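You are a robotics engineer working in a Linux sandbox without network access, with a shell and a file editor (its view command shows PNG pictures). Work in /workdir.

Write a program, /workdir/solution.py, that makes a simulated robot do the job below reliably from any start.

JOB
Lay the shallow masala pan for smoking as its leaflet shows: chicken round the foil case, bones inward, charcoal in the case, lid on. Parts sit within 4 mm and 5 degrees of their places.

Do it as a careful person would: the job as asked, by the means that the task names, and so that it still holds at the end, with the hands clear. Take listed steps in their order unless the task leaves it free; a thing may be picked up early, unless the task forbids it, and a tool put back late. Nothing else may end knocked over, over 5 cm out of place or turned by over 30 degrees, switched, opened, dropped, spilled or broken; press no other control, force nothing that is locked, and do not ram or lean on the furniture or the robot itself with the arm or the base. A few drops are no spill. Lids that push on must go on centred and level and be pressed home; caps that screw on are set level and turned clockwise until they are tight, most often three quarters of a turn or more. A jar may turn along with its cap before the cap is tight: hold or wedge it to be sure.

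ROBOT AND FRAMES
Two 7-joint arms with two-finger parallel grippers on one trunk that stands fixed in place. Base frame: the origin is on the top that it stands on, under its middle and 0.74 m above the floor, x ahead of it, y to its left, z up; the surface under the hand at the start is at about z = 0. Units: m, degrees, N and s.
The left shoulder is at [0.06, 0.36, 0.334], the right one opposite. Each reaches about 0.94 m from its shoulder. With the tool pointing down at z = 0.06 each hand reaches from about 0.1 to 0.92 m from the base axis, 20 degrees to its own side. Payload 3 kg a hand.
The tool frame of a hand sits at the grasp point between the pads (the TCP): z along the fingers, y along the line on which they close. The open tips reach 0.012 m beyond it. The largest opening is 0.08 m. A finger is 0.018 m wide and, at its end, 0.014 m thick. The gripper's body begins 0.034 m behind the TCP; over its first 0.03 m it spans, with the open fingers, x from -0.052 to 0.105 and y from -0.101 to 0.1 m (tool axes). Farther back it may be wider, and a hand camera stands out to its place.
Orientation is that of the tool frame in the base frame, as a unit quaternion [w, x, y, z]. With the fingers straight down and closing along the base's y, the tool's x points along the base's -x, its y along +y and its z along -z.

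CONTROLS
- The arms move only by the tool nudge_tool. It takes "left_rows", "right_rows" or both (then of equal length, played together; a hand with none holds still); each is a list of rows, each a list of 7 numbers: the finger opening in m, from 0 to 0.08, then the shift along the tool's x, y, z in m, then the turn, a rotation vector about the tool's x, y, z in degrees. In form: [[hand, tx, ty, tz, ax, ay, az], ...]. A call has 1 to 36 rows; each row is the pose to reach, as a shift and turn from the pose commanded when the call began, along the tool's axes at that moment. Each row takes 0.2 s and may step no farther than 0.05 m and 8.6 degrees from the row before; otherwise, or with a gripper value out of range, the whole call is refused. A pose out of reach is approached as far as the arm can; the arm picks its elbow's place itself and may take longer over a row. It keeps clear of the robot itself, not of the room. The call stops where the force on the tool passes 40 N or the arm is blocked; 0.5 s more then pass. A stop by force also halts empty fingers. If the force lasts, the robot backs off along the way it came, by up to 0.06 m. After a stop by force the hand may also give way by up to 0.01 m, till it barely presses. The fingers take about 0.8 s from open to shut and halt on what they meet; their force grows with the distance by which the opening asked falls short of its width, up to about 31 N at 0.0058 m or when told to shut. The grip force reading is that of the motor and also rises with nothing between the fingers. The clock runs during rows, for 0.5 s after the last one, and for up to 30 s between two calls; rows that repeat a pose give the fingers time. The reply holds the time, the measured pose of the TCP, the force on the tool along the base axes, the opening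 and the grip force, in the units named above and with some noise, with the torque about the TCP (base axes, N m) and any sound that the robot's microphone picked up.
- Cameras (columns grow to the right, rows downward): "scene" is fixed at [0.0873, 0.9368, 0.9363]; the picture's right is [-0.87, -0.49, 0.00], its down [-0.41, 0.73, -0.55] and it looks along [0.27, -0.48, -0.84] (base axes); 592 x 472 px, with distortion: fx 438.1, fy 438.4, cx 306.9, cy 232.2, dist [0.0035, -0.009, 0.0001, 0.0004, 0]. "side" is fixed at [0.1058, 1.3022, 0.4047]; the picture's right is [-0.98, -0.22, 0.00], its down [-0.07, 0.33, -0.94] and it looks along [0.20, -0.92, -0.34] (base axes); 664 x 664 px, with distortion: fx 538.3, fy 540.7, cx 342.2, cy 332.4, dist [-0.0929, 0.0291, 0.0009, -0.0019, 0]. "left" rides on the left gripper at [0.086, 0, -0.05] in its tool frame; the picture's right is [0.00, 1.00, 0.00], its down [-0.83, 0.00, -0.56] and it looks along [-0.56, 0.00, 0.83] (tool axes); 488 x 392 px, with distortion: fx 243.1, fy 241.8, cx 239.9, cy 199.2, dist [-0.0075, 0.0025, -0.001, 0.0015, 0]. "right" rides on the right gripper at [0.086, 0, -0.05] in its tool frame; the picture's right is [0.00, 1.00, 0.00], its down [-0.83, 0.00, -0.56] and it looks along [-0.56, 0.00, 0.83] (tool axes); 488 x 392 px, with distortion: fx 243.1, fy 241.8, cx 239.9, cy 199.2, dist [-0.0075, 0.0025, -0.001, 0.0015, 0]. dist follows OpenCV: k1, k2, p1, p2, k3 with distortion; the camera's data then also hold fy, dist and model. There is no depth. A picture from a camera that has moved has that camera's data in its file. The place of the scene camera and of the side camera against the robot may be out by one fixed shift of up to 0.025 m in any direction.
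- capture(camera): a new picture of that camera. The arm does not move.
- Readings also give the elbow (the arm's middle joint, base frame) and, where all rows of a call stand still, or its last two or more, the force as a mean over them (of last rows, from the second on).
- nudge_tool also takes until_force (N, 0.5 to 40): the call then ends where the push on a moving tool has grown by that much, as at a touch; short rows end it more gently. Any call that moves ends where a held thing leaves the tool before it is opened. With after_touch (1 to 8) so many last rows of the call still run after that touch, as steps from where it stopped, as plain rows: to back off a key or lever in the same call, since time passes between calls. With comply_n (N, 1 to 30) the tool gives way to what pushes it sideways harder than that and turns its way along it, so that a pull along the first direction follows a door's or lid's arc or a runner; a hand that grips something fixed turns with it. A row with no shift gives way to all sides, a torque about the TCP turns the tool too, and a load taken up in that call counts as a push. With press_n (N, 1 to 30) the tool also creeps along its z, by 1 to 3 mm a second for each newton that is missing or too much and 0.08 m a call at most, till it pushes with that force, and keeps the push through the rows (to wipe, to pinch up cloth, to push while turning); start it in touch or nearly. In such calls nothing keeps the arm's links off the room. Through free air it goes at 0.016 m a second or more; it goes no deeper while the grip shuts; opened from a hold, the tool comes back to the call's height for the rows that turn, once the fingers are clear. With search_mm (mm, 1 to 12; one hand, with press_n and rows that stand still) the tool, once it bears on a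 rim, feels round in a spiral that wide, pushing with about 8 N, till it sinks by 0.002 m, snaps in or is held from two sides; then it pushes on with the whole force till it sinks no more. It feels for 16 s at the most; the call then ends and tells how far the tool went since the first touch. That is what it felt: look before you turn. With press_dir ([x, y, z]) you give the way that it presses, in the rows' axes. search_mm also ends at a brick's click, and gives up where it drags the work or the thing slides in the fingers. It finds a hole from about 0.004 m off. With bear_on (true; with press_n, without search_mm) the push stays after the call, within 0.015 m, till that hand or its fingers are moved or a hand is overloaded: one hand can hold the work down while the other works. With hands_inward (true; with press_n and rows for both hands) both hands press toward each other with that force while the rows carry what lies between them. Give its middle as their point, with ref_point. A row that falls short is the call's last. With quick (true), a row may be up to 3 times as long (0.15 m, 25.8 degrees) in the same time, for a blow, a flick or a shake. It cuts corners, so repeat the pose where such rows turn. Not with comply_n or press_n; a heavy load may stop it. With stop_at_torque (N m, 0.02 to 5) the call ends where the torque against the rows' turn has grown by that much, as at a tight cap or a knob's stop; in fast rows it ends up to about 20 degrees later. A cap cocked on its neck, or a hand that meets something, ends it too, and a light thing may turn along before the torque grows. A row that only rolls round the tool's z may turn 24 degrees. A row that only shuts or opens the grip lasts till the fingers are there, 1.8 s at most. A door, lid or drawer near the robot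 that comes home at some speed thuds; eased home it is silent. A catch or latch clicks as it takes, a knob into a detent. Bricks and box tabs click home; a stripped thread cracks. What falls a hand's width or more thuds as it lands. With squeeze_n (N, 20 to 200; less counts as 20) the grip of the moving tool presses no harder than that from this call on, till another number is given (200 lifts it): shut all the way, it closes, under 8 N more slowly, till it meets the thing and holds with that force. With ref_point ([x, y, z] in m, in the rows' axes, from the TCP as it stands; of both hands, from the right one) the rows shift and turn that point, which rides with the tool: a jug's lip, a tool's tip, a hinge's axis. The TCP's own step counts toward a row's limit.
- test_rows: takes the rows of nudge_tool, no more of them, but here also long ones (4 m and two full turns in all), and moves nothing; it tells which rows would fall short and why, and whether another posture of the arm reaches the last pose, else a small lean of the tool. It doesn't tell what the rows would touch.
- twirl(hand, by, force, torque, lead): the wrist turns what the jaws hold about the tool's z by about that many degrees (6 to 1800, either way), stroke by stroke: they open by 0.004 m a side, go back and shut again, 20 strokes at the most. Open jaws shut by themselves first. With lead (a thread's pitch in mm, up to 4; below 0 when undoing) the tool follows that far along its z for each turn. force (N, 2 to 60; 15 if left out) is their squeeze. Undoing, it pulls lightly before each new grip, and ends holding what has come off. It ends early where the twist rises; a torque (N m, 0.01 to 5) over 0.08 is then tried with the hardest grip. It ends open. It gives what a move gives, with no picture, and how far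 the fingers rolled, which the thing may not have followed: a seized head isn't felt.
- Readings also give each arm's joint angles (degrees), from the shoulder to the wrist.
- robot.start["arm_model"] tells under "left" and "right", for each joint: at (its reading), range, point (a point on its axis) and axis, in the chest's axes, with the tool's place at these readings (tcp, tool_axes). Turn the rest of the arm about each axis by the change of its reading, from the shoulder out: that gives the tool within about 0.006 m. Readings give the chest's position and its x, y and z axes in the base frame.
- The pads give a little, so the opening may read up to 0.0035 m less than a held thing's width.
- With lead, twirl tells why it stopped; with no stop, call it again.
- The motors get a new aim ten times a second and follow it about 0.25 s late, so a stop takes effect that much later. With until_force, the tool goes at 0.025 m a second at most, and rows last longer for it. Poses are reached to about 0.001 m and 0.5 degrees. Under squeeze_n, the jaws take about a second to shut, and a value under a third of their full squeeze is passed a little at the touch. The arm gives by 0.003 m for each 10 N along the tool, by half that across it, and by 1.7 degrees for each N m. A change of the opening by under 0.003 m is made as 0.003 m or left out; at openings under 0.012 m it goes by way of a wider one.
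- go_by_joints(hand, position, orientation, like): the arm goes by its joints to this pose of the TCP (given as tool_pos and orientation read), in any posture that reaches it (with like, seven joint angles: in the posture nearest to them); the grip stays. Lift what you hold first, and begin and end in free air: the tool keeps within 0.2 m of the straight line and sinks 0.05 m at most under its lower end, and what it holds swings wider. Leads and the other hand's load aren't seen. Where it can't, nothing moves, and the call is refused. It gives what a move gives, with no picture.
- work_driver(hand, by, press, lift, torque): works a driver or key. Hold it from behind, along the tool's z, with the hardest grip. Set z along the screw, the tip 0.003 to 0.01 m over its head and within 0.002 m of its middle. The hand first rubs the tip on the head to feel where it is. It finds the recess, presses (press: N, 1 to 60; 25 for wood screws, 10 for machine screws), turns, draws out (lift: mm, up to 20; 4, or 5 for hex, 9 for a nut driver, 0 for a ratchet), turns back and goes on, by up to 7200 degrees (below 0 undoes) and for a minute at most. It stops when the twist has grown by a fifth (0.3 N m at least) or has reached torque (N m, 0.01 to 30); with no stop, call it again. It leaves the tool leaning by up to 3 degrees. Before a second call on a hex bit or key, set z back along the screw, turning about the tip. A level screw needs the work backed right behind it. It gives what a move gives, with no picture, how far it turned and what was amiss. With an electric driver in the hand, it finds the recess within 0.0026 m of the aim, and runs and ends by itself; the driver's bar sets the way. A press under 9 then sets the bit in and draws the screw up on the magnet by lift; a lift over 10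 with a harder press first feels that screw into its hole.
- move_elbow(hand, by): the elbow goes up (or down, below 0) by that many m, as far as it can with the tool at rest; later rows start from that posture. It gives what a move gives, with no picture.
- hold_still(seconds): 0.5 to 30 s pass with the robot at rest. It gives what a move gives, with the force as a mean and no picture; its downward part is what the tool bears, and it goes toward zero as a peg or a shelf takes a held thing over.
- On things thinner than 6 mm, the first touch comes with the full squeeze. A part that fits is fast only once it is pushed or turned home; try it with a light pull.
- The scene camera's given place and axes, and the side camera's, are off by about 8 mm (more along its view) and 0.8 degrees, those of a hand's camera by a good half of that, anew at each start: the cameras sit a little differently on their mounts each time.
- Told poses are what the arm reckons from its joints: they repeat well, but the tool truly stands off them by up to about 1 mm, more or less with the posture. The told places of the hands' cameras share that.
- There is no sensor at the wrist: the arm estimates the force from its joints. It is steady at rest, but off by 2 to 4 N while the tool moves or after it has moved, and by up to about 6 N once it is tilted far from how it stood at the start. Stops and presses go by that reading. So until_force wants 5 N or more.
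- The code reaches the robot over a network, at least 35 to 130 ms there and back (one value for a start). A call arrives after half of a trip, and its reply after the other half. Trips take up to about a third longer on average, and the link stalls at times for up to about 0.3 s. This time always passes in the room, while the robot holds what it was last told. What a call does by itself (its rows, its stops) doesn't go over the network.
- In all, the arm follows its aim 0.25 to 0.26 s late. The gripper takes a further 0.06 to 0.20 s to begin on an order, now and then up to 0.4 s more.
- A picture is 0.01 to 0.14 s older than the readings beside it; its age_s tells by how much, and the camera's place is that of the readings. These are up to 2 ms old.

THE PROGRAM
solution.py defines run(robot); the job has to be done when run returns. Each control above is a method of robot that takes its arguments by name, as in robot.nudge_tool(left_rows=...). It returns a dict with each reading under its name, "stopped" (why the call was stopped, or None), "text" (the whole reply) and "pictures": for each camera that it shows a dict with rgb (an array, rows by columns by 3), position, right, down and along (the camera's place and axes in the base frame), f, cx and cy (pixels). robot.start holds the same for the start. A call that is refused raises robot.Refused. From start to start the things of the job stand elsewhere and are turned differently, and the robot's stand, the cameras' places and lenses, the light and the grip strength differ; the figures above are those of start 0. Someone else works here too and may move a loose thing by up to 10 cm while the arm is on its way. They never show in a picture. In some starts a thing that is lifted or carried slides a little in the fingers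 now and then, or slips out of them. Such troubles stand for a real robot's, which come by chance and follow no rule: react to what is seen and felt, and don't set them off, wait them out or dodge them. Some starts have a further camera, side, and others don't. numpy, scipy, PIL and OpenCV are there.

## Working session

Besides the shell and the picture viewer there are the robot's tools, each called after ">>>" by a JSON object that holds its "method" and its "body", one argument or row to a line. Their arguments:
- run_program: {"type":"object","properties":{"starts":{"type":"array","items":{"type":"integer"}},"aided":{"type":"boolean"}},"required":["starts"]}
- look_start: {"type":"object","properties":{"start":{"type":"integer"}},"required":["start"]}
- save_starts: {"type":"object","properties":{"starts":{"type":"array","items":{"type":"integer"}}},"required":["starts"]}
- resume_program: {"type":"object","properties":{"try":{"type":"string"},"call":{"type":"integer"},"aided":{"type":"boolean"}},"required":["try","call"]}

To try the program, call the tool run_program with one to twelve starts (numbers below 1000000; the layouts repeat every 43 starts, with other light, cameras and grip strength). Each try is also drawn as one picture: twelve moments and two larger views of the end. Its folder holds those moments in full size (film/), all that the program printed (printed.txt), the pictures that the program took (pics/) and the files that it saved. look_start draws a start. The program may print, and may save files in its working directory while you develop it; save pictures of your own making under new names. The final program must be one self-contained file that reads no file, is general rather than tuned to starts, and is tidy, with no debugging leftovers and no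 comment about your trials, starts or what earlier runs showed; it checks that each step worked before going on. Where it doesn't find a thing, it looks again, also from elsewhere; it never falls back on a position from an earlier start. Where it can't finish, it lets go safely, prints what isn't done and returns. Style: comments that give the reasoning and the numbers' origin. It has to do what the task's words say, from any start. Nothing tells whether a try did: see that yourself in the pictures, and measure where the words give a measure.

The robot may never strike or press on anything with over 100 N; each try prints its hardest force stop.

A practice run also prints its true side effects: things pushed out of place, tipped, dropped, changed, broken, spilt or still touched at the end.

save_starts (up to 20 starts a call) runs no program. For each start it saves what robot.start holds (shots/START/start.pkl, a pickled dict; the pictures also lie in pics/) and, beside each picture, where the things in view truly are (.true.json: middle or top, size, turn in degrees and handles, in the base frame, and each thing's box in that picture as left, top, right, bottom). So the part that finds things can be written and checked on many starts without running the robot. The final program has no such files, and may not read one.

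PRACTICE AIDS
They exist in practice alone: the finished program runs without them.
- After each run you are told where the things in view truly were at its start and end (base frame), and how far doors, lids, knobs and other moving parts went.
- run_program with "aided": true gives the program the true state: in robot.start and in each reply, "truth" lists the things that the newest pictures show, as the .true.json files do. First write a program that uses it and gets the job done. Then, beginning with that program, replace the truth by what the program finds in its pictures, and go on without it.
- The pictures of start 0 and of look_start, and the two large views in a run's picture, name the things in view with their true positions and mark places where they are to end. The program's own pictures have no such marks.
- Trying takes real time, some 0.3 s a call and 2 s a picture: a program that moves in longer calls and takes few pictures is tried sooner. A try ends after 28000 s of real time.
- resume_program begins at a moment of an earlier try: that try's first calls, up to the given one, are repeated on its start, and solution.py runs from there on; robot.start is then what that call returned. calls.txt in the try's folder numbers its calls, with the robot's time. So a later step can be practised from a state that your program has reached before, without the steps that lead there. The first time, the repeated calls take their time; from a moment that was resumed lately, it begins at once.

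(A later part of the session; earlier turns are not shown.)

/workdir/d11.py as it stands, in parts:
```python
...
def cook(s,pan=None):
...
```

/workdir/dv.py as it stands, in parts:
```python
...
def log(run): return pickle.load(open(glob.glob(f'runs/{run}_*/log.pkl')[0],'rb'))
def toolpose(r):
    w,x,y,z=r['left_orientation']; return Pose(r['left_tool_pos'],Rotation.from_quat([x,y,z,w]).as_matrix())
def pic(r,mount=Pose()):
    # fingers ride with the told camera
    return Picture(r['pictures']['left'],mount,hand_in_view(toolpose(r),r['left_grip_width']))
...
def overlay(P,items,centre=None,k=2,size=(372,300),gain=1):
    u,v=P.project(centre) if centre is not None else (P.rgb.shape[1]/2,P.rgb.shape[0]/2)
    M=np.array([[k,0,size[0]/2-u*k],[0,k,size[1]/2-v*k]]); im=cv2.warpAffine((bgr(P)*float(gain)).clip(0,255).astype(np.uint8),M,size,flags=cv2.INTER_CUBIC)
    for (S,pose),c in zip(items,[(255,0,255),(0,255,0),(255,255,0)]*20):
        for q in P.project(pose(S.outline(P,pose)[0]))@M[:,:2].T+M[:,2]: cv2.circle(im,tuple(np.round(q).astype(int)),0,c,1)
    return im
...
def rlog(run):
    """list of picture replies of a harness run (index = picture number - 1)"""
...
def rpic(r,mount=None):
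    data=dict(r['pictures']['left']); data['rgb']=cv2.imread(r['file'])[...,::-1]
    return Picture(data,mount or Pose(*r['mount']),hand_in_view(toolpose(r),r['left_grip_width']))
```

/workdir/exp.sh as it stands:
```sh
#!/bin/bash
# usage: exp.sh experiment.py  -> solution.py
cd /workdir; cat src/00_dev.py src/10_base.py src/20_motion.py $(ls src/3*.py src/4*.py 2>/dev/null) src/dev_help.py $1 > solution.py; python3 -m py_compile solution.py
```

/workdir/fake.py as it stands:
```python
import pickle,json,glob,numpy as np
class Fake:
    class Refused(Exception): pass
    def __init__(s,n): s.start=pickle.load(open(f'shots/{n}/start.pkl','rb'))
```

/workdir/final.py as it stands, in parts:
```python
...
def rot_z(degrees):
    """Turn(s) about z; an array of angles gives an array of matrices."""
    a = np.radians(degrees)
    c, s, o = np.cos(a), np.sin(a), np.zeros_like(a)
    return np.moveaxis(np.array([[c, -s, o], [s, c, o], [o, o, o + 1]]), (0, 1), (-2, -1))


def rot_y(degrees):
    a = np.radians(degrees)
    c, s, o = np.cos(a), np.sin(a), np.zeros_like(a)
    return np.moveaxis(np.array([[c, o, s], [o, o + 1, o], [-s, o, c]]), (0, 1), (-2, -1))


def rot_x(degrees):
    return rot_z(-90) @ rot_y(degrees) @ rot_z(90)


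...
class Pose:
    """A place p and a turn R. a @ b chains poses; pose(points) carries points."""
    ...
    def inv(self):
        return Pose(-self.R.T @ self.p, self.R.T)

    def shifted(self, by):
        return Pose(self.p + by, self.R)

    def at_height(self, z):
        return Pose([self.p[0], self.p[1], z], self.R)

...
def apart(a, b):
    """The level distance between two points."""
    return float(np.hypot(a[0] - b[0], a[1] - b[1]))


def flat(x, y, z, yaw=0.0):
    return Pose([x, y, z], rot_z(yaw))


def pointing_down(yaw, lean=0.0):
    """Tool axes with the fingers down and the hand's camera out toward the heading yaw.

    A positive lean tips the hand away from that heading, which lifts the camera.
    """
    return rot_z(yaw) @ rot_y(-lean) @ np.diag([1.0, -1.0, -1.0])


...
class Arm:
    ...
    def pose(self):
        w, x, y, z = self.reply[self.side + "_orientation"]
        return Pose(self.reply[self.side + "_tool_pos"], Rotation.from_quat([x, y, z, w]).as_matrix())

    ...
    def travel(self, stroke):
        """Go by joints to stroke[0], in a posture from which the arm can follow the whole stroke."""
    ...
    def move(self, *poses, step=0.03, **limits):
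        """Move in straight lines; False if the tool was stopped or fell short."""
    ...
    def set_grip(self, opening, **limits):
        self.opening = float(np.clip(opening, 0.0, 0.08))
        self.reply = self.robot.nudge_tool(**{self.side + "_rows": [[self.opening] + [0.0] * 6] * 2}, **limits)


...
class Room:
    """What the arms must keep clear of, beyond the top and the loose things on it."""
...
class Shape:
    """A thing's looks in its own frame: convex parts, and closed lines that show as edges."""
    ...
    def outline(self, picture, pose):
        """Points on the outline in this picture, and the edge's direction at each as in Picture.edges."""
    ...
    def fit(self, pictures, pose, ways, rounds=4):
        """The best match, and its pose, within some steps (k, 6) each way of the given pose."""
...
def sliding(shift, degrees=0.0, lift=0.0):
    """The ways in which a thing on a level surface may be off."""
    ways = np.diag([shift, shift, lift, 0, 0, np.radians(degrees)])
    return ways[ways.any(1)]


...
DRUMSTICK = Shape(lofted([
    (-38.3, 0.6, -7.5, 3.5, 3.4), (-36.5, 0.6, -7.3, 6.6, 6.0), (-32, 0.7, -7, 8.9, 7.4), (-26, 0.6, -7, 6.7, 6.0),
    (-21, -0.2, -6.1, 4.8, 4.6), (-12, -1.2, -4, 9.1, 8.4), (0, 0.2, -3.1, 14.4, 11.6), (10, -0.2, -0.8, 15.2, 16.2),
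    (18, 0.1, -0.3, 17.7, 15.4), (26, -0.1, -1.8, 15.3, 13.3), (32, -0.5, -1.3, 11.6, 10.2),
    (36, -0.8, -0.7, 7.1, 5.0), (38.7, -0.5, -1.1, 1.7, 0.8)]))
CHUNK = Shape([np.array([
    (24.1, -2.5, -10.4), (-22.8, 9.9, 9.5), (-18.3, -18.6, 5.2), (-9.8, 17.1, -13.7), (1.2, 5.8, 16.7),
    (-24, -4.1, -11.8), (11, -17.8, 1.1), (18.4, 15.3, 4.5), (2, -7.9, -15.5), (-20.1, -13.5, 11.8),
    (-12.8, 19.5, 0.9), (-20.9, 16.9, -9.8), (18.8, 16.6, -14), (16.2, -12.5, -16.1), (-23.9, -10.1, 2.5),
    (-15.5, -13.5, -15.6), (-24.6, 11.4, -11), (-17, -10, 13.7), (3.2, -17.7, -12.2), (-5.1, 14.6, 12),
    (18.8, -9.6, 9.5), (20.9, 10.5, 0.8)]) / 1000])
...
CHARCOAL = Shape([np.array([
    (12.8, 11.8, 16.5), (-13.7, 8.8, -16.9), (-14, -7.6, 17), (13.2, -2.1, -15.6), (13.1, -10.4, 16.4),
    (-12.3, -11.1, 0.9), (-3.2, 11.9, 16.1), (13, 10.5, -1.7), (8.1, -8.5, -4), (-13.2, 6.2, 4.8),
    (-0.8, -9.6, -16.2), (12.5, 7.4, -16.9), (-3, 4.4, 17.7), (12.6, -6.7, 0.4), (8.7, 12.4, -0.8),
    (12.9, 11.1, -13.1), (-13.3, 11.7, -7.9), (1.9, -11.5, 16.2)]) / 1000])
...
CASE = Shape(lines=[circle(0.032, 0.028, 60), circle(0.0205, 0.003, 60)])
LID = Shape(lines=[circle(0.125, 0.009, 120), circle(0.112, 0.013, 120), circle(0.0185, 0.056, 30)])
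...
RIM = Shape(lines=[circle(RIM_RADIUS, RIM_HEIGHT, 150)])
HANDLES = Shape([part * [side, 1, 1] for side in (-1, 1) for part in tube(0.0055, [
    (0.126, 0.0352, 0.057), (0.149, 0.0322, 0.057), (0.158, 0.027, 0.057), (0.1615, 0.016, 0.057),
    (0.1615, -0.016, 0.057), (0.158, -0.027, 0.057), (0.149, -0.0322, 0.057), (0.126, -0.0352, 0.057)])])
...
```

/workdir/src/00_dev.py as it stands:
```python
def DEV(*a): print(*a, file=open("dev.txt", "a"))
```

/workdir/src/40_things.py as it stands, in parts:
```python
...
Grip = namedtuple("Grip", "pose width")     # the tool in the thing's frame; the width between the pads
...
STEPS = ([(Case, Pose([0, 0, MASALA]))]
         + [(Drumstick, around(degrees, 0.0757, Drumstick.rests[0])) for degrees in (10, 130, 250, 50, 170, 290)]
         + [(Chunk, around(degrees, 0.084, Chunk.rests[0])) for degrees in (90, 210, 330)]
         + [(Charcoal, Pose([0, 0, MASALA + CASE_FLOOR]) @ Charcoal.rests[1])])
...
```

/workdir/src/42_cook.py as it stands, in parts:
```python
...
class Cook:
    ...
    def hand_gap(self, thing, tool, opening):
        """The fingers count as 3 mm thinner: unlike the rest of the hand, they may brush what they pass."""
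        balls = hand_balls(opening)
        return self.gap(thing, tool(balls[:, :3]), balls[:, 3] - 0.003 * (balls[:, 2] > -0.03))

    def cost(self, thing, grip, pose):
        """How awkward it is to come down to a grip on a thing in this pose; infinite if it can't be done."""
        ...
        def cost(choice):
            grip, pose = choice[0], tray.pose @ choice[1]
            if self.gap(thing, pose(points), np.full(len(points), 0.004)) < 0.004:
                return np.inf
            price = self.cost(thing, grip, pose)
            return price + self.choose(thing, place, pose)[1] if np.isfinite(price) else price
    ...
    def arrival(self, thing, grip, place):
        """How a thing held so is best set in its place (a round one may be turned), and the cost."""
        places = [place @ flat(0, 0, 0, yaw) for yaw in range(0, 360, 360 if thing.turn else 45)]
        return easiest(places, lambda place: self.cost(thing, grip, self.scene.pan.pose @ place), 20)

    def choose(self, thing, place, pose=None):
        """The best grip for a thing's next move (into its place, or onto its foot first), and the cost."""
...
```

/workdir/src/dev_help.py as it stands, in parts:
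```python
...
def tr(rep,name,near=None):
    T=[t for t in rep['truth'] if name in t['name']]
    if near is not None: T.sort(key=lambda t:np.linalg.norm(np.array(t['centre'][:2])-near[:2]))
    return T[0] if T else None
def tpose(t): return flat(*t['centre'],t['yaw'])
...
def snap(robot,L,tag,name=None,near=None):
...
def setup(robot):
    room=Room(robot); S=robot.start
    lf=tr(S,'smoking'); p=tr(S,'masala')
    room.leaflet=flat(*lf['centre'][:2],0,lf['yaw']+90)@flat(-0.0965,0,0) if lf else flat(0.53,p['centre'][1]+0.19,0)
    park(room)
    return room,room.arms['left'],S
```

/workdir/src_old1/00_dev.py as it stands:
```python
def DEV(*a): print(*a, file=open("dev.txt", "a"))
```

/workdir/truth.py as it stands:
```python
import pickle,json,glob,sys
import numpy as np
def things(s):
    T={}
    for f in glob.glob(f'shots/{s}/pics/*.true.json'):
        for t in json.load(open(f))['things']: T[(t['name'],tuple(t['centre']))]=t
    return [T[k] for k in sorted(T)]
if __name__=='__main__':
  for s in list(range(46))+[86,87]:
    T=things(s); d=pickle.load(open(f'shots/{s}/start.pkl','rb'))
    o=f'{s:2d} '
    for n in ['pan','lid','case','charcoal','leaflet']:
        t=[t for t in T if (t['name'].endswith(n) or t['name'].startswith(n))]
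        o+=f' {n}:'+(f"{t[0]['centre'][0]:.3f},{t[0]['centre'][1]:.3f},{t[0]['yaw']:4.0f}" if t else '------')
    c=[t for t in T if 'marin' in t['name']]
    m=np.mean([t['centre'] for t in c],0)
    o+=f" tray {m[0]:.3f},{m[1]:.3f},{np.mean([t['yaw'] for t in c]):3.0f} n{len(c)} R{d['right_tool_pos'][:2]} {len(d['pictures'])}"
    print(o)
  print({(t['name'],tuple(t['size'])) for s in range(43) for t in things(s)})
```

```bash
cd /workdir && cat > q3.py <<'EOF'
from d11 import *
c=cook(5); S=c.scene; c.room.leaflets=[flat(0.54,-0.38,0),flat(0.54,0.65,0)]
print([ (t.name,t.pose.p.round(3)) for t in S.things[:5]])
for xy in ((0.666,0.258),(0.69,0.258),(0.666,0.38),(0.62,0.40)):
  S.case.pose=flat(*xy,0)
  print(xy)
  for z,lean in ((0.024,0),(0.026,20),(0.026,-20),(0.028,35),(0.03,45)):
    o=[]
    for yaw in range(0,360,45):
        g=Grip(Pose([0,0,z],pointing_down(yaw,lean)),0.062); T=S.case.pose@g.pose
        o.append('%3.0f/%-4.0f'%(c.hand_gap(S.case,T,0.074)*1000,min(999,c.cost(S.case,g,S.case.pose))))
    print('  ',lean,*o)
EOF
python3 q3.py; cat > q4.py <<'EOF'
from truth import things
import numpy as np
for s in range(43):
    try: T=things(s)
    except Exception as e: continue
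    g=lambda k:[np.round(t['centre'][:2],2).tolist() for t in T if k in t['name']][:1]
    print(s,*[g(k) for k in ('masala','tray','case','charcoal','lid','smoking')])
EOF
python3 q4.py | tr -d '[]' | sed 's/, /,/g' | paste - - | column -t -s$'\t'
```

```text
[('pan', array([0.324, 0.451, 0.   ])), ('tray', array([0.318, 0.746, 0.   ])), ('lid', array([0.317, 0.155, 0.   ])), ('foil case', array([0.596, 0.245, 0.   ])), ('charcoal', array([0.56 , 0.363, 0.012]))]
(0.666, 0.258)
   0  86/999   54/999   78/999   51/999   81/999   54/999   78/999   95/999 
   20  72/999   52/999   92/999   88/999  101/999   57/999   64/999   74/999 
   -20 101/999   57/999   64/999   21/999   66/4     52/999   92/999  120/999 
   35  58/999   50/999   95/999  114/999  101/999   58/999   54/999   60/999 
   45  48/5     49/4     95/999  127/999  101/999   58/999   45/999   47/5   
(0.69, 0.258)
   0 107/999   67/999   84/999   66/999   87/999   67/999   84/999  112/999 
   20  93/999   64/999   98/999  101/999  114/999   73/999   72/999   92/999 
   -20 121/999   73/999   72/999   40/999   70/999   64/999   98/999  136/999 
   35  76/999   61/999  107/999  128/999  121/999   77/999   63/999   76/999 
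   45  65/999   59/999  111/999  141/999  121/999   79/999   56/999   63/999 
(0.666, 0.38)
   0  63/999   63/999   36/999   48/999   33/999   51/999   36/999   48/999 
   20  41/999   51/999   31/999   53/999   67/999   62/999   39/999   36/999 
   -20  85/999   62/999   39/999   36/999    2/999   31/999   31/999   53/999 
   35  26/999   41/999   25/999   53/999   85/999   62/999   39/999   27/999 
   45  19/999   32/5     22/999   54/999   85/999   63/999   40/999   21/999 
(0.62, 0.4)
   0  37/999   47/999   16/999    8/999   37/999   33/999   16/999    8/999 
   20  31/999   28/999   17/999    9/999   37/999   47/999   15/999   10/999 
   -20  37/999   47/999   15/999   10/999   24/999    9/999   17/3      9/999 
   35  19/999   13/999   16/999   10/999   37/999   47/999   15/999   12/999 
   45  13/999    3/999   16/999   10/999   38/999   47/999   15/999   12/999 bash: column: command not found
```

```bash
cd /workdir && cat > q3.py <<'EOF'
from d11 import *
c=cook(5); S=c.scene; c.room.leaflets=[flat(0.54,-0.38,0),flat(0.54,0.65,0)]
S.case.pose=flat(0.6657,0.2575,0)
print(c.choose(S.case,STEPS[0][1]))
g=Grip(Pose([0,0,0.026],pointing_down(180,-20)),0.062)
print(c.cost(S.case,g,S.case.pose),c.arrival(S.case,g,STEPS[0][1])[1])
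for yaw in range(0,360,45):
    P=S.pan.pose@STEPS[0][1]@flat(0,0,0,yaw); print(yaw,c.hand_gap(S.case,P@g.pose,0.074),c.cost(S.case,g,P))
EOF
python3 q3.py;python3 q4.py | tr -d '[]' | sed 's/, /,/g; s/0\./\./g' | paste - - 
```

```text
(None, inf)
3.833756901808826 inf
0 -0.0012826531271742242 inf
45 -0.0012511456495427342 inf
90 -0.001220378728431875 inf
135 -0.0012511456495427412 inf
180 -0.0012826531271742242 inf
225 -0.0012511456495428105 inf
270 -0.0012203787284319305 inf
315 -0.0012511456495427828 inf
0 .34,.46  .56,.35 .45,.03 .24,.16 	1 .3,.46  .49,.12 .51,.34 .3,.18 .63,.65
2 .32,.46  .6,.37 .54,.22 .33,.18 	3 .34,.45  .52,.17 .4,.23 .22,.14 
4 .34,.53  .51,.22 .59,.44 .25,.23 	5 .32,.45  .6,.24 .56,.36 .32,.16 
6 .31,.5  .68,.27 .5,.15 .26,.18 	7 .33,.45  .57,.29 .57,.17 .32,.16 
8 .33,.46  .57,.28 .46,.28 .29,.16 	9 .34,.46  .56,.3 .44,.26 .24,.16 
10 .33,.46  .59,.3 .54,.14 .25,.16 	11 .3,.46  .56,.35 .66,.23 .25,.15 
12 .34,.44 .32,.73 .58,.35 .53,.18 .27,.14 	13 .32,.46  .51,.27 .56,.34 .27,.16 
14 .33,.46  .65,.23 .62,.32 .38,.14 	15 .3,.45 .29,.73 .46,.2 .46,.02 .2,.14 
16 .34,.46  .64,.26 .59,.34 .25,.17 	17 .32,.42 .28,.73 .53,.23 .44,.09 .24,.14 
18 .35,.45  .62,.38 .59,.25 .34,.16 	19 .3,.46  .59,.35 .62,.23 .36,.16 
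20 .33,.46 .35,.74 .55,.15 .46,.23 .21,.16 	21 .33,.45 .32,.76 .5,.2 .43,.13 .22,.17 .62,.64
22 .32,.45  .53,.11 .55,.36 .29,.15 	23 .34,.45 .3,.71 .59,.13 .59,.29 .31,.16 
24 .32,.46 .26,.75 .59,.28 .51,.19 .3,.16 	25 .33,.45  .57,.32 .46,.12 .29,.17 
26 .34,.45  .61,.24 .58,.14 .25,.14 	27 .31,.45 .32,.75 .49,.24 .64,.3 .23,.16 
28 .33,.46  .66,.25 .47,.3 .25,.14 	29 .33,.06 .35,.36 .6,-.29 .64,-.12 .35,-.25 .63,.24
30 .33,.43  .62,.24 .45,.09 .27,.14 	31 .32,.5  .59,.33 .54,.19 .33,.21 
32 .34,.06 .33,.34 .64,-.05 .52,-.27 .34,-.23 .62,.24	33 .32,.54  .57,.34 .58,.49 .31,.24 
34 .34,.45  .61,.33 .57,.13 .24,.14 	35 .33,.45  .51,.26 .62,.3 .31,.15 
36 .34,.46  .48,.17 .59,.34 .24,.15 	37 .34,.45 .31,.74 .52,.14 .59,.22 .31,.16 
38 .32,.5  .52,.22 .55,.38 .28,.18 	39 .33,.44  .52,.24 .43,.1 .21,.14 
40 .34,.46 .26,.73 .6,.19 .63,.1 .25,.15 	41 .33,.44  .56,.32 .5,.13 .3,.16 
42 .32,.45  .53,.18 .6,.32 .25,.16 	
```

```bash
cd /workdir && cat > q5.py <<'EOF'
from dv import *
L=rlog('030_start11'); ims=[]
for r in L[1:]:
    if r['call'] in (614,627,640):
        P=rpic(r); T=flat(0.3,0.4648,0); m,F=RIM.fit([P],T,sliding(0.008)); m1,_=RIM.fit([P],T,sliding(0.001))
        print(r['call'],round(m,2),((F.p-T.p)*1000).round(1),round(m1,2),len(RIM.outline(P,T)[0]))
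        ims.append(overlay(P,[(RIM,T),(RIM,F)],None,1,(488,392)))
cv2.imwrite('v/a.png',np.hstack(ims))
EOF
python3 q5.py
```

```text
614 1.32 [0.1 0.5 0. ] 1.32 90
627 1.28 [2.1 2.5 0. ] 1.31 89
640 1.42 [0.3 0.6 0. ] 1.42 90
```

View /workdir/v/a.png

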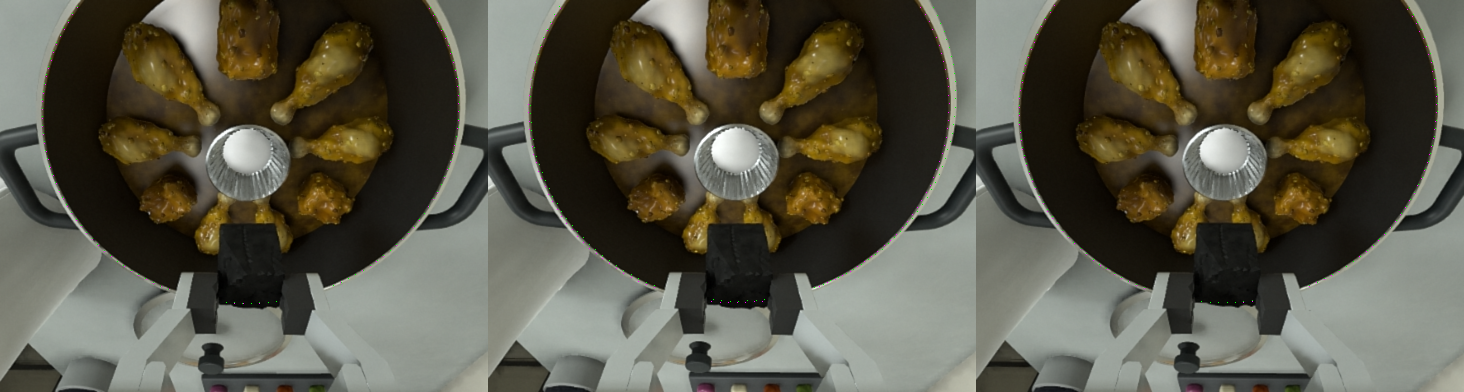

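```bash
cd /workdir && cat > q6.py <<'EOF'
from dv import *
SH={'drumstick':DRUMSTICK,'thigh':CHUNK,'charcoal':CHARCOAL,'case':Shape([np.vstack(CASE.lines)])}
def slid(P0,P1,parts):
    mask=cv2.dilate(P0.mask(parts),np.ones((3,3)))*P0.clear
    a=P0.edges*mask[...,None]; ys,xs=np.nonzero(mask); k=14
    b=np.pad(P1.edges,((k,k),(k,k),(0,0)))
    y0,y1,x0,x1=ys.min(),ys.max()+1,xs.min(),xs.max()+1
    C=cv2.matchTemplate(b[y0:y1+2*k,x0:x1+2*k].astype(np.float32),a[y0:y1,x0:x1].astype(np.float32),cv2.TM_CCORR)/(a*a).sum()
    i=np.unravel_index(C.argmax(),C.shape); return C[k-3:k+4,k-3:k+4].max(),C.max(),np.array(i)-k
for run in ('028_start11','028_start3','030_start11','030_start14'):
    L=rlog(run); o=[]
    for k in range(1,len(L)-1):
        if L[k]['tag']=='take' and L[k+1]['tag']=='set_down':
            T=toolpose(L[k]); t=min((t for t in L[k]['truth'] if any(n in t['name'] for n in SH)),key=lambda t:np.linalg.norm(T.p-t['centre']))
            if np.linalg.norm(T.p-t['centre'])>0.03: continue
            n=[n for n in SH if n in t['name']][0]; pose=tpose(t)
            if n=='case': pose=pose.shifted([0,0,-0.015])
            if t['tilt']>45: pose=pose@Pose(R=rot_x(92))
            a,b,s=slid(rpic(L[k]),rpic(L[k+1]),[pose(p) for p in SH[n].parts])
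            o.append('%s %.2f %.2f %d,%d w%.1f'%(n[:3],a,b,*s,(L[k+1]['left_grip_width']-L[k]['left_grip_width'])*1000))
    print(run,' | '.join(o))
L=rlog('030_start11'); r=L[42]; t=tr(r,'drumstick',toolpose(r).p); P0=rpic(r)
for f in sorted(glob.glob('runs/035*/pics/*_left.png'))[-13:-8]:
    q=dict(L[43],file=f); print(f,slid(P0,rpic(q),[tpose(t)(p) for p in DRUMSTICK.parts]))
EOF
python3 q6.py
```

```text
028_start11 cas 0.42 0.42 0,0 w0.0 | dru 0.64 0.64 0,0 w0.0 | dru 0.29 0.29 -1,0 w-0.3 | dru 0.47 0.47 0,0 w0.0 | dru 0.30 0.30 -2,1 w-0.3 | dru 0.28 0.28 -1,1 w-0.4 | dru 0.58 0.58 0,0 w0.0 | thi 0.42 0.42 0,0 w0.0 | thi 0.80 0.80 0,0 w0.0 | thi 0.40 0.40 0,0 w0.0 | thi 0.75 0.75 0,0 w0.0 | thi 0.63 0.63 0,0 w0.0 | thi 0.70 0.70 0,0 w0.0 | cha 0.38 0.38 0,0 w0.0 | cha 0.58 0.58 0,0 w0.0 | cha 0.32 0.32 -3,1 w0.0
028_start3 cas 0.46 0.46 0,0 w0.0 | cas 0.85 0.85 0,0 w0.0 | dru 0.50 0.50 0,0 w0.0 | dru 0.37 0.37 0,0 w0.0 | dru 0.39 0.39 0,0 w0.0 | dru 0.45 0.45 0,0 w0.0 | dru 0.44 0.44 0,0 w0.0 | dru 0.55 0.55 0,0 w0.0 | thi 0.41 0.41 0,0 w0.0 | thi 0.63 0.63 0,0 w0.0 | thi 0.71 0.71 0,0 w-0.1 | thi 0.68 0.68 0,0 w0.0 | thi 0.40 0.40 0,0 w0.0 | thi 0.62 0.62 0,0 w0.0
030_start11 cas 0.41 0.41 0,0 w0.0 | dru 0.63 0.63 0,0 w0.0 | dru 0.44 0.44 -1,1 w-0.3 | dru 0.57 0.57 0,0 w0.0 | dru 0.44 0.44 -2,1 w-0.3 | dru 0.31 0.32 -2,4 w-2.3 | dru 0.40 0.40 -2,2 w-1.0 | dru 0.50 0.50 0,0 w0.0 | thi 0.38 0.38 0,0 w0.0 | thi 0.79 0.79 0,0 w0.0 | thi 0.43 0.43 0,0 w0.0 | thi 0.78 0.78 0,0 w0.0 | thi 0.64 0.64 0,0 w0.0 | cha 0.29 0.29 -2,2 w-0.3 | cha 0.13 0.47 -9,1 w-0.3 | cha 0.64 0.64 0,0 w0.0
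030_start14 cas 0.34 0.34 0,0 w0.0 | dru 0.12 0.35 -12,1 w-1.7
runs/035_start11/pics/262_left.png (np.float32(0.44710293), np.float32(0.44710293), array([-2,  1]))
runs/035_start11/pics/264_left.png (np.float32(0.18522047), np.float32(0.18522047), array([-3, -1]))
runs/035_start11/pics/266_left.png (np.float32(0.17797509), np.float32(0.19655986), array([-6,  4]))
runs/035_start11/pics/268_left.png (np.float32(0.16004696), np.float32(0.17387132), array([-4,  0]))
runs/035_start11/pics/270_left.png (np.float32(0.17718059), np.float32(0.18603268), array([-4,  0]))
```

```bash
cd /workdir && ls runs/033*/pics | tail -3; python3 -c "
import json,glob; print(str(json.load(open(sorted(glob.glob('runs/033*/pics/*_left.json'))[-1])))[:600])"; cat > x1.py <<'EOF'
def work(robot):
    room=Room(robot); L=room.arms['left']; L.opening=0
    R=L.aim.R
    L.aim=Pose([0.3,0.4652,0.217],R); rng=np.random.default_rng(0)
    for z in (0.217,0.177,0.157,0.147):
        for k in range(5):
            L.move(Pose([*(np.array([0.2996,0.4647])+rng.uniform(-.003,.003,2)),z],R),step=0.01); snap(robot,L,'%s'%z)
EOF
./exp.sh x1.py
```

```text
773_left.png
775_left.json
775_left.png
{'position': [0.2491, 0.4401, 0.2017], 'right': [-0.4432, 0.8964, 0.0063], 'down': [0.8859, 0.4368, 0.1565], 'along': [0.1376, 0.075, -0.9877], 'f': 243.1, 'cx': 239.9, 'cy': 199.2, 'fy': 241.8, 'dist': [-0.0075, 0.0025, -0.001, 0.0015, 0], 'model': 'radial', 'age_s': 0.019}
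```

>>> {"method": "resume_program", "body": {
  "try": "030_start11",
  "call": 679,
  "aided": true
}}

```text
start 11: the program ran to its end; ended at 828 s after 40 calls; force stops 0; side effects: dum lid is still touched; picture: runs/037_start11/film.png
truly, at the start (base frame, m): shallow masala pan middle [0.3, 0.464, 0.038], turned -1.0 degrees; marinated drumstick middle [0.263, 0.807, 0.019], turned -8.0 degrees; marinated drumstick middle [0.259, 0.739, 0.019], turned -8.0 degrees; marinated thigh chunk middle [0.253, 0.671, 0.02], turned -8.0 degrees; marinated drumstick middle [0.361, 0.8, 0.019], turned -4.0 degrees; marinated drumstick middle [0.356, 0.732, 0.019], turned -4.0 degrees; marinated thigh chunk middle [0.351, 0.664, 0.02], turned -4.0 degrees; marinated drumstick middle [0.459, 0.793, 0.019], turned 0.0 degrees; marinated drumstick middle [0.454, 0.725, 0.019], turned 0.0 degrees; marinated thigh chunk middle [0.449, 0.657, 0.02], turned 0.0 degrees; pleated foil case middle [0.556, 0.354, 0.015], turned 68.0 degrees; charcoal chunk middle [0.659, 0.229, 0.012], turned 151.0 degrees; domed pan lid middle [0.249, 0.154, 0.029], turned 163.0 degrees; green tikka cube middle [0.446, -0.055, 0.026], turned -83.0 degrees; orange tikka cube middle [0.378, -0.055, 0.026], turned -97.0 degrees; green tikka cube middle [0.446, -0.125, 0.026], turned -97.0 degrees
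truly, at the end (base frame, m): shallow masala pan middle [0.3, 0.465, 0.038], turned -1.0 degrees; marinated drumstick middle [0.349, 0.523, 0.023], turned 49.0 degrees; marinated thigh chunk middle [0.301, 0.55, 0.024], turned 89.0 degrees; marinated drumstick middle [0.252, 0.524, 0.023], turned 131.0 degrees; marinated drumstick middle [0.225, 0.479, 0.023], turned 171.0 degrees; marinated drumstick middle [0.271, 0.396, 0.023], turned -109.0 degrees; marinated drumstick middle [0.324, 0.395, 0.023], turned -70.0 degrees; marinated thigh chunk middle [0.372, 0.423, 0.024], turned -31.0 degrees; charcoal chunk middle [0.301, 0.463, 0.028], turned -1.0 degrees; domed pan lid middle [0.304, 0.465, 0.125], turned -126.0 degrees; steel chicken tray middle [0.355, 0.731, 0.006], turned -94.0 degrees; smoking leaflet middle [0.629, 0.65, 0.133], turned -90.0 degrees; three-armed handle middle [0.337, -0.66, 0.016], turned -90.0 degrees; chilli cup middle [0.245, -0.84, 0.021], turned -90.0 degrees; cumin cup middle [0.105, -0.84, 0.021], turned -90.0 degrees
```

```bash
cd /workdir && cat > q7.py <<'EOF'
from dv import *
M=Pose(*rlog('030_start11')[-1]['mount']); ims=[]
for i,(tag,r) in enumerate(log('037')):
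    P=pic(r,M); T=toolpose(r); t=tr(r,'lid'); p=tr(r,'masala')
    guess=Pose(T.p-[0,0,0.05]); ways=np.diag([.004,.004,.004,.05,.05,0])[:5]
    m,F=LID.fit([P],guess,ways,5); m2,G=RIM.fit([P],flat(0.3,0.4648,0),sliding(0.002)); m3,H=HANDLES.fit([P],flat(0.3,0.4648,0,-1),sliding(0.003,2))
    print(tag,'lid %.2f'%m,'in hand',((F.p-guess.p)*1000).round(1),'true',((np.array(t['centre'])-[0,0,.029]-guess.p)*1000).round(1),'tilt',np.degrees(F.R[:2,2]).round(1),t['tilt'],'rim %.2f'%m2,(G.p[:2]*1000).round(1),p['centre'][:2],'h %.2f'%m3,(H.p[:2]*1000).round(1))
    if i%5==0 and i: ims.append(overlay(P,[(LID,F),(RIM,G)],None,1,(488,392)))
cv2.imwrite('v/a.png',np.hstack(ims))
EOF
python3 q7.py | tr -s ' '
```

```text
0.217 lid 1.73 in hand [ 0.4 0.4 -0.8] true [1.3 0.9 0.5] tilt [ 0.5 -0.2] 1 rim 1.80 [299.3 464.8] [0.3, 0.465] h 1.00 [300.9 466.1]
0.217 lid 1.74 in hand [ 0.6 0.2 -0.9] true [ 1.3 0.4 -0.1] tilt [ 0.4 -0.3] 0 rim 1.76 [299.4 464.7] [0.3, 0.465] h 1.15 [300.8 465.6]
0.217 lid 1.74 in hand [ 0.8 0.2 -1.3] true [1.5 1. 0.2] tilt [ 0.4 -0.3] 0 rim 1.82 [299.1 464.6] [0.3, 0.465] h 0.89 [299.2 466. ]
0.217 lid 1.73 in hand [ 0.3 0.3 -1. ] true [ 0.8 0.1 -0.2] tilt [ 0.4 -0.2] 0 rim 1.81 [299.3 464.5] [0.3, 0.465] h 1.00 [301.1 465.9]
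0.217 lid 1.75 in hand [ 0.4 0.4 -0.7] true [1.2 0.8 0.2] tilt [ 0.4 -0.2] 1 rim 1.77 [299.1 464.6] [0.3, 0.465] h 1.01 [300.8 466. ]
0.177 lid 1.70 in hand [-0.1 0.5 -0.9] true [1.1 0.9 0.3] tilt [ 0.4 -0.2] 1 rim 1.56 [298.7 464.7] [0.3, 0.465] h 0.39 [299.6 466. ]
0.177 lid 1.70 in hand [ 0. 0.4 -0.7] true [1.4 1. 0.6] tilt [ 0.4 -0.2] 1 rim 1.52 [298.9 464.6] [0.3, 0.465] h 0.39 [298.3 466.3]
0.177 lid 1.71 in hand [ 0.3 0.4 -0.9] true [ 1.3 0.2 -0.1] tilt [ 0.4 -0.2] 1 rim 1.60 [299.2 464.7] [0.3, 0.465] h 0.42 [298.9 466.2]
0.177 lid 1.71 in hand [ 0.3 0.2 -0.7] true [ 1. 1. -0.1] tilt [ 0.4 -0.3] 1 rim 1.59 [299.1 464.6] [0.3, 0.465] h 0.43 [300.8 466.5]
0.177 lid 1.71 in hand [ 0.1 0.2 -0.8] true [1.1 0.9 0.4] tilt [ 0.4 -0.2] 0 rim 1.62 [299. 464.5] [0.3, 0.465] h 0.48 [300.9 466.4]
0.157 lid 1.74 in hand [ 0.1 0.3 -0.7] true [1.1 0.2 0.2] tilt [ 0.4 -0.3] 0 rim 1.32 [298.6 464.7] [0.3, 0.465] h 0.35 [300.9 462.2]
0.157 lid 1.75 in hand [ 0.4 0.3 -0.8] true [1.6 1. 0.7] tilt [ 0.4 -0.2] 1 rim 1.20 [298.8 464.6] [0.3, 0.465] h 0.39 [300.8 467.7]
0.157 lid 1.76 in hand [ 0.1 0.2 -0.4] true [1.3 0.9 0.9] tilt [ 0.5 -0.3] 1 rim 1.12 [298.4 464.8] [0.3, 0.465] h 0.39 [300.5 467.7]
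0.157 lid 1.75 in hand [ 0.1 0.5 -1. ] true [1.1 1.1 0.4] tilt [ 0.4 -0.2] 1 rim 1.16 [298.7 464.6] [0.3, 0.465] h 0.49 [300.5 465.7]
0.157 lid 1.74 in hand [ 0.3 0.2 -0.7] true [1.1 0.5 0.2] tilt [ 0.4 -0.2] 1 rim 1.15 [298.8 464.5] [0.3, 0.465] h 0.37 [300.7 468.2]
0.147 lid 1.72 in hand [ 0.1 0.5 -0.9] true [1.2 0.9 0.5] tilt [ 0.4 -0.3] 1 rim 1.12 [298.3 464.9] [0.3, 0.465] h 0.62 [301.1 466.3]
0.147 lid 1.75 in hand [ 0.2 0.2 -0.9] true [1.2 0.2 0.3] tilt [ 0.5 -0.2] 0 rim 1.24 [298.6 464.4] [0.3, 0.465] h 0.56 [300.6 466.7]
0.147 lid 1.74 in hand [ 0.2 0.3 -1. ] true [0.9 0.3 0.3] tilt [ 0.5 -0.3] 1 rim 1.15 [298.5 464.8] [0.3, 0.465] h 0.72 [301.2 467.6]
0.147 lid 1.73 in hand [ 0.2 0.3 -0.9] true [1.3 0.8 0.7] tilt [ 0.5 -0.2] 1 rim 1.08 [298.4 464.8] [0.3, 0.465] h 0.66 [301. 468.7]
0.147 lid 1.69 in hand [ 0.1 0.4 -1.1] true [1.4 0.9 0.5] tilt [ 0.5 -0.2] 1 rim 1.08 [298.5 464.7] [0.3, 0.465] h 0.67 [301.2 466.8]
```

View /workdir/v/a.png

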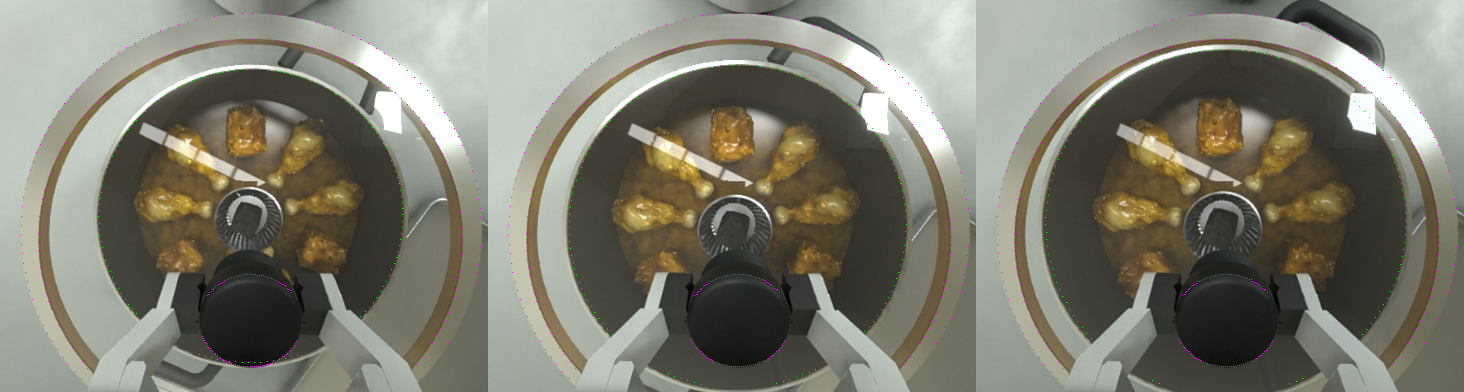

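```bash
cd /workdir && cat > x3.py <<'EOF'
def PD(yaw,lean=0,roll=0): return rot_z(yaw)@rot_x(roll)@rot_y(-lean)@np.diag([1.,-1,-1])
def work(robot):
    room,L,S=setup(robot); out=open('o.txt','a',buffering=1)
    P=[t for t in S['truth'] if 'marinated' in t['name']]; mid=np.mean([t['centre'] for t in P],0)
    P.sort(key=lambda t:apart(t['centre'],mid)); pan=np.array(tr(S,'masala')['centre'])
    L.set_grip(0.05); k=0
    for t in P[1:]:
        if abs(t['centre'][0]-mid[0])>0.05 and k>=0 and t['centre'][0]<mid[0]: continue
        T=Pose(np.array(t['centre'])+[0.005,0,0.004],PD(t['yaw']+180)); L.travel([T.shifted([0,0,.1]),T]); L.move(T,step=0.02); L.set_grip(0,squeeze_n=20); L.move(T.shifted([0,0,.1]))
        T=Pose([pan[0]+0.01,pan[1]+0.04*(k-2),0.05],PD(180)); L.travel([T.shifted([0,0,.08]),T]); L.move(T); L.set_grip(0.05); L.move(T.shifted([0,0,.08])); k+=1
    L.travel([Pose([mid[0],mid[1],0.12],PD(180)),Pose([mid[0],mid[1],0.03],PD(180))])
    def state(tag):
        r=snap(robot,L,tag); t=tr(r,'drumstick',L.pose.p); return t
    t=state('s')
    def hd(t): return 180+(t['yaw']+90)%180-90
    def views(t,tag):
        if t['tilt']>3:
            L.move(Pose([*t['centre'][:2],0.15],PD(180,20))); snap(robot,L,tag+' top')
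    for i in range(12):
        c=np.array(t['centre'])+rot_z(t['yaw'])@[0.016,0,0]; s=1 if i%6<3 else -1; d=(0.04,0.03)[i//6]
        side=rot_z(hd(t)+180)[:,1]*s
        L.set_grip(0); T=Pose([*(c-0.008*side)[:2],0.052],PD(hd(t)))
        L.move(T.shifted([0,0,0.03]),T); L.move(T.shifted([0,0,-0.02]),step=0.002,until_force=5); z=L.pose.p[2]
        L.move(L.aim.shifted(side*d),step=0.004,press_n=6); z2=L.pose.p[2]; f=L.reply['left_ft_force']; L.aim=L.pose
        L.move(L.aim.at_height(0.1),step=0.015); u=state('drag %d'%i)
        print('drag',s,d,'z %.3f %.3f'%(z,z2),f,'tilt',t['tilt'],'->',u['tilt'],'yaw',t['yaw'],u['yaw'],'moved',((np.array(u['centre'])-t['centre'])*1000).round(),u['centre'][2],file=out); t=u; views(t,'drag %d'%i)
    for i in range(18):
        r2,lift=((30,0),(40,0.016),(55,0.04))[i//6]; s=1 if i%6<3 else -1
        c=np.array(t['centre'])+rot_z(t['yaw'])@[0.012,0,0]; c[2]=0.0195
        R=PD(hd(t),0,-17*s); T=Pose(c-0.0075*R[:,2],R); hold=T.inv()@Pose(c,rot_z(hd(t)))
        L.set_grip(0.042); L.move(T.shifted([0,0,0.08]),T.shifted([0,0,0.03])); L.move(T,step=0.004,until_force=9); L.set_grip(0,squeeze_n=20); w=L.width
        L.move(T.shifted([0,0,0.06]),step=0.015)
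        U=Pose([mid[0]+0.04,mid[1],0.0195+lift],rot_z(180)@rot_x((r2+17)*s))@hold.inv()
        L.move(U.shifted([0,0,0.06]),U.shifted([0,0,0.015])); ok=L.move(U,step=0.003,until_force=7); w2=L.width; L.set_grip(L.width+0.012); L.move(U.shifted([0,0,0.05]),Pose([U.p[0],U.p[1],0.12],PD(180)),step=0.015)
        u=state('roll %d'%i)
        print('roll',s,r2,lift,w,w2,ok,'tilt',t['tilt'],'->',u['tilt'],'yaw',t['yaw'],u['yaw'],'at',((np.array(u['centre'])-mid)*1000).round(),file=out); t=u; views(t,'roll %d'%i)
EOF
./exp.sh x3.py
```

```text
(no output)
```

>>> {"method": "run_program", "body": {
  "starts": [12,15],
  "aided": true
}}

```text
start 12: the program ran to its end; ended at 553 s after 389 calls; force stops 2, the hardest at 45 N; side effects: none; picture: runs/038_start12/film.png
truly, at the start (base frame, m): shallow masala pan middle [0.335, 0.444, 0.038], turned 0.0 degrees; marinated drumstick middle [0.235, 0.818, 0.019], turned -15.0 degrees; marinated drumstick middle [0.223, 0.751, 0.019], turned -15.0 degrees; marinated thigh chunk middle [0.209, 0.685, 0.02], turned -15.0 degrees; marinated drumstick middle [0.332, 0.8, 0.019], turned -11.0 degrees; marinated drumstick middle [0.319, 0.733, 0.019], turned -11.0 degrees; marinated thigh chunk middle [0.306, 0.667, 0.02], turned -11.0 degrees; marinated drumstick middle [0.428, 0.782, 0.019], turned -7.0 degrees; marinated drumstick middle [0.415, 0.715, 0.019], turned -7.0 degrees; marinated thigh chunk middle [0.402, 0.649, 0.02], turned -7.0 degrees; pleated foil case middle [0.58, 0.353, 0.015], turned 44.0 degrees; charcoal chunk middle [0.534, 0.183, 0.012], turned -116.0 degrees; domed pan lid middle [0.274, 0.145, 0.029], turned -85.0 degrees; green tikka cube middle [0.446, -0.055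, 0.026], turned -83.0 degrees; steel chicken tray middle [0.317, 0.732, 0.006], turned -101.0 degrees; orange tikka cube middle [0.378, -0.055, 0.026], turned -97.0 degrees
truly, at the end (base frame, m): shallow masala pan middle [0.337, 0.45, 0.038], turned 1.0 degrees; marinated drumstick middle [0.242, 0.824, 0.019], turned -21.0 degrees; marinated drumstick middle [0.228, 0.757, 0.019], turned -21.0 degrees; marinated thigh chunk middle [0.213, 0.69, 0.02], turned -14.0 degrees; marinated drumstick middle [0.342, 0.416, 0.023], turned 1.0 degrees; marinated drumstick middle [0.344, 0.754, 0.019], turned 19.0 degrees; marinated thigh chunk middle [0.34, 0.368, 0.024], turned -1.0 degrees; marinated drumstick middle [0.344, 0.529, 0.023], turned 0.0 degrees; marinated drumstick middle [0.343, 0.452, 0.023], turned -1.0 degrees; marinated thigh chunk middle [0.341, 0.494, 0.024], turned -1.0 degrees; pleated foil case middle [0.58, 0.353, 0.015], turned 44.0 degrees; charcoal chunk middle [0.534, 0.183, 0.012], turned -116.0 degrees; domed pan lid middle [0.274, 0.145, 0.029], turned -85.0 degrees; steel chicken tray middle [0.322, 0.74, 0.006], turned -103.0 degrees; smoking leaflet middle [0.629, 0.65, 0.133], turned -90.0 degrees; three-armed handle middle [0.337, -0.66, 0.016], turned -90.0 degrees
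truly, parts that move: light switch rocker turns from -7 (shut) to 7 (open) degrees: 7 at the start, 7 to 7 on the way, 7 at the end

start 15: the program ran to its end; ended at 543 s after 378 calls; force stops 2, the hardest at 86 N; side effects: none; picture: runs/038_start15/film.png
truly, at the start (base frame, m): shallow masala pan middle [0.296, 0.446, 0.038], turned -3.0 degrees; marinated drumstick middle [0.186, 0.785, 0.019], turned 4.0 degrees; marinated drumstick middle [0.196, 0.718, 0.019], turned 4.0 degrees; marinated thigh chunk middle [0.206, 0.651, 0.02], turned 4.0 degrees; marinated drumstick middle [0.283, 0.8, 0.019], turned 8.0 degrees; marinated drumstick middle [0.293, 0.733, 0.019], turned 8.0 degrees; marinated thigh chunk middle [0.303, 0.665, 0.02], turned 8.0 degrees; marinated drumstick middle [0.38, 0.815, 0.019], turned 12.0 degrees; marinated drumstick middle [0.39, 0.747, 0.019], turned 12.0 degrees; marinated thigh chunk middle [0.4, 0.68, 0.02], turned 12.0 degrees; pleated foil case middle [0.463, 0.2, 0.015], turned 144.0 degrees; charcoal chunk middle [0.46, 0.023, 0.012], turned -92.0 degrees; domed pan lid middle [0.205, 0.142, 0.029], turned 91.0 degrees; kebab stand leaflet middle [0.634, -0.38, 0.133], turned -90.0 degrees; steel chicken tray middle [0.292, 0.731, 0.006], turned -82.0 degrees; green tikka cube middle [0.446, -0.195, 0.026], turned -90.0 degrees
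truly, at the end (base frame, m): shallow masala pan middle [0.297, 0.435, 0.038], turned -4.0 degrees; marinated drumstick middle [0.194, 0.789, 0.019], turned -3.0 degrees; marinated drumstick middle [0.202, 0.722, 0.019], turned -3.0 degrees; marinated thigh chunk middle [0.209, 0.654, 0.02], turned 3.0 degrees; marinated drumstick middle [0.301, 0.363, 0.023], turned 2.0 degrees; marinated drumstick middle [0.314, 0.755, 0.019], turned 25.0 degrees; marinated thigh chunk middle [0.3, 0.402, 0.024], turned 1.0 degrees; marinated drumstick middle [0.3, 0.527, 0.023], turned 1.0 degrees; marinated drumstick middle [0.302, 0.451, 0.023], turned -3.0 degrees; marinated thigh chunk middle [0.3, 0.487, 0.024], turned 1.0 degrees; pleated foil case middle [0.463, 0.2, 0.015], turned 144.0 degrees; charcoal chunk middle [0.46, 0.023, 0.012], turned -92.0 degrees; domed pan lid middle [0.205, 0.142, 0.029], turned 91.0 degrees; steel chicken tray middle [0.299, 0.737, 0.006], turned -83.0 degrees; smoking leaflet middle [0.624, 0.649, 0.133], turned -88.0 degrees; three-armed handle middle [0.337, -0.66, 0.016], turned -90.0 degrees
truly, parts that move: light switch rocker turns from -7 (shut) to 7 (open) degrees: 7 at the start, 7 to 7 on the way, 7 at the end
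```

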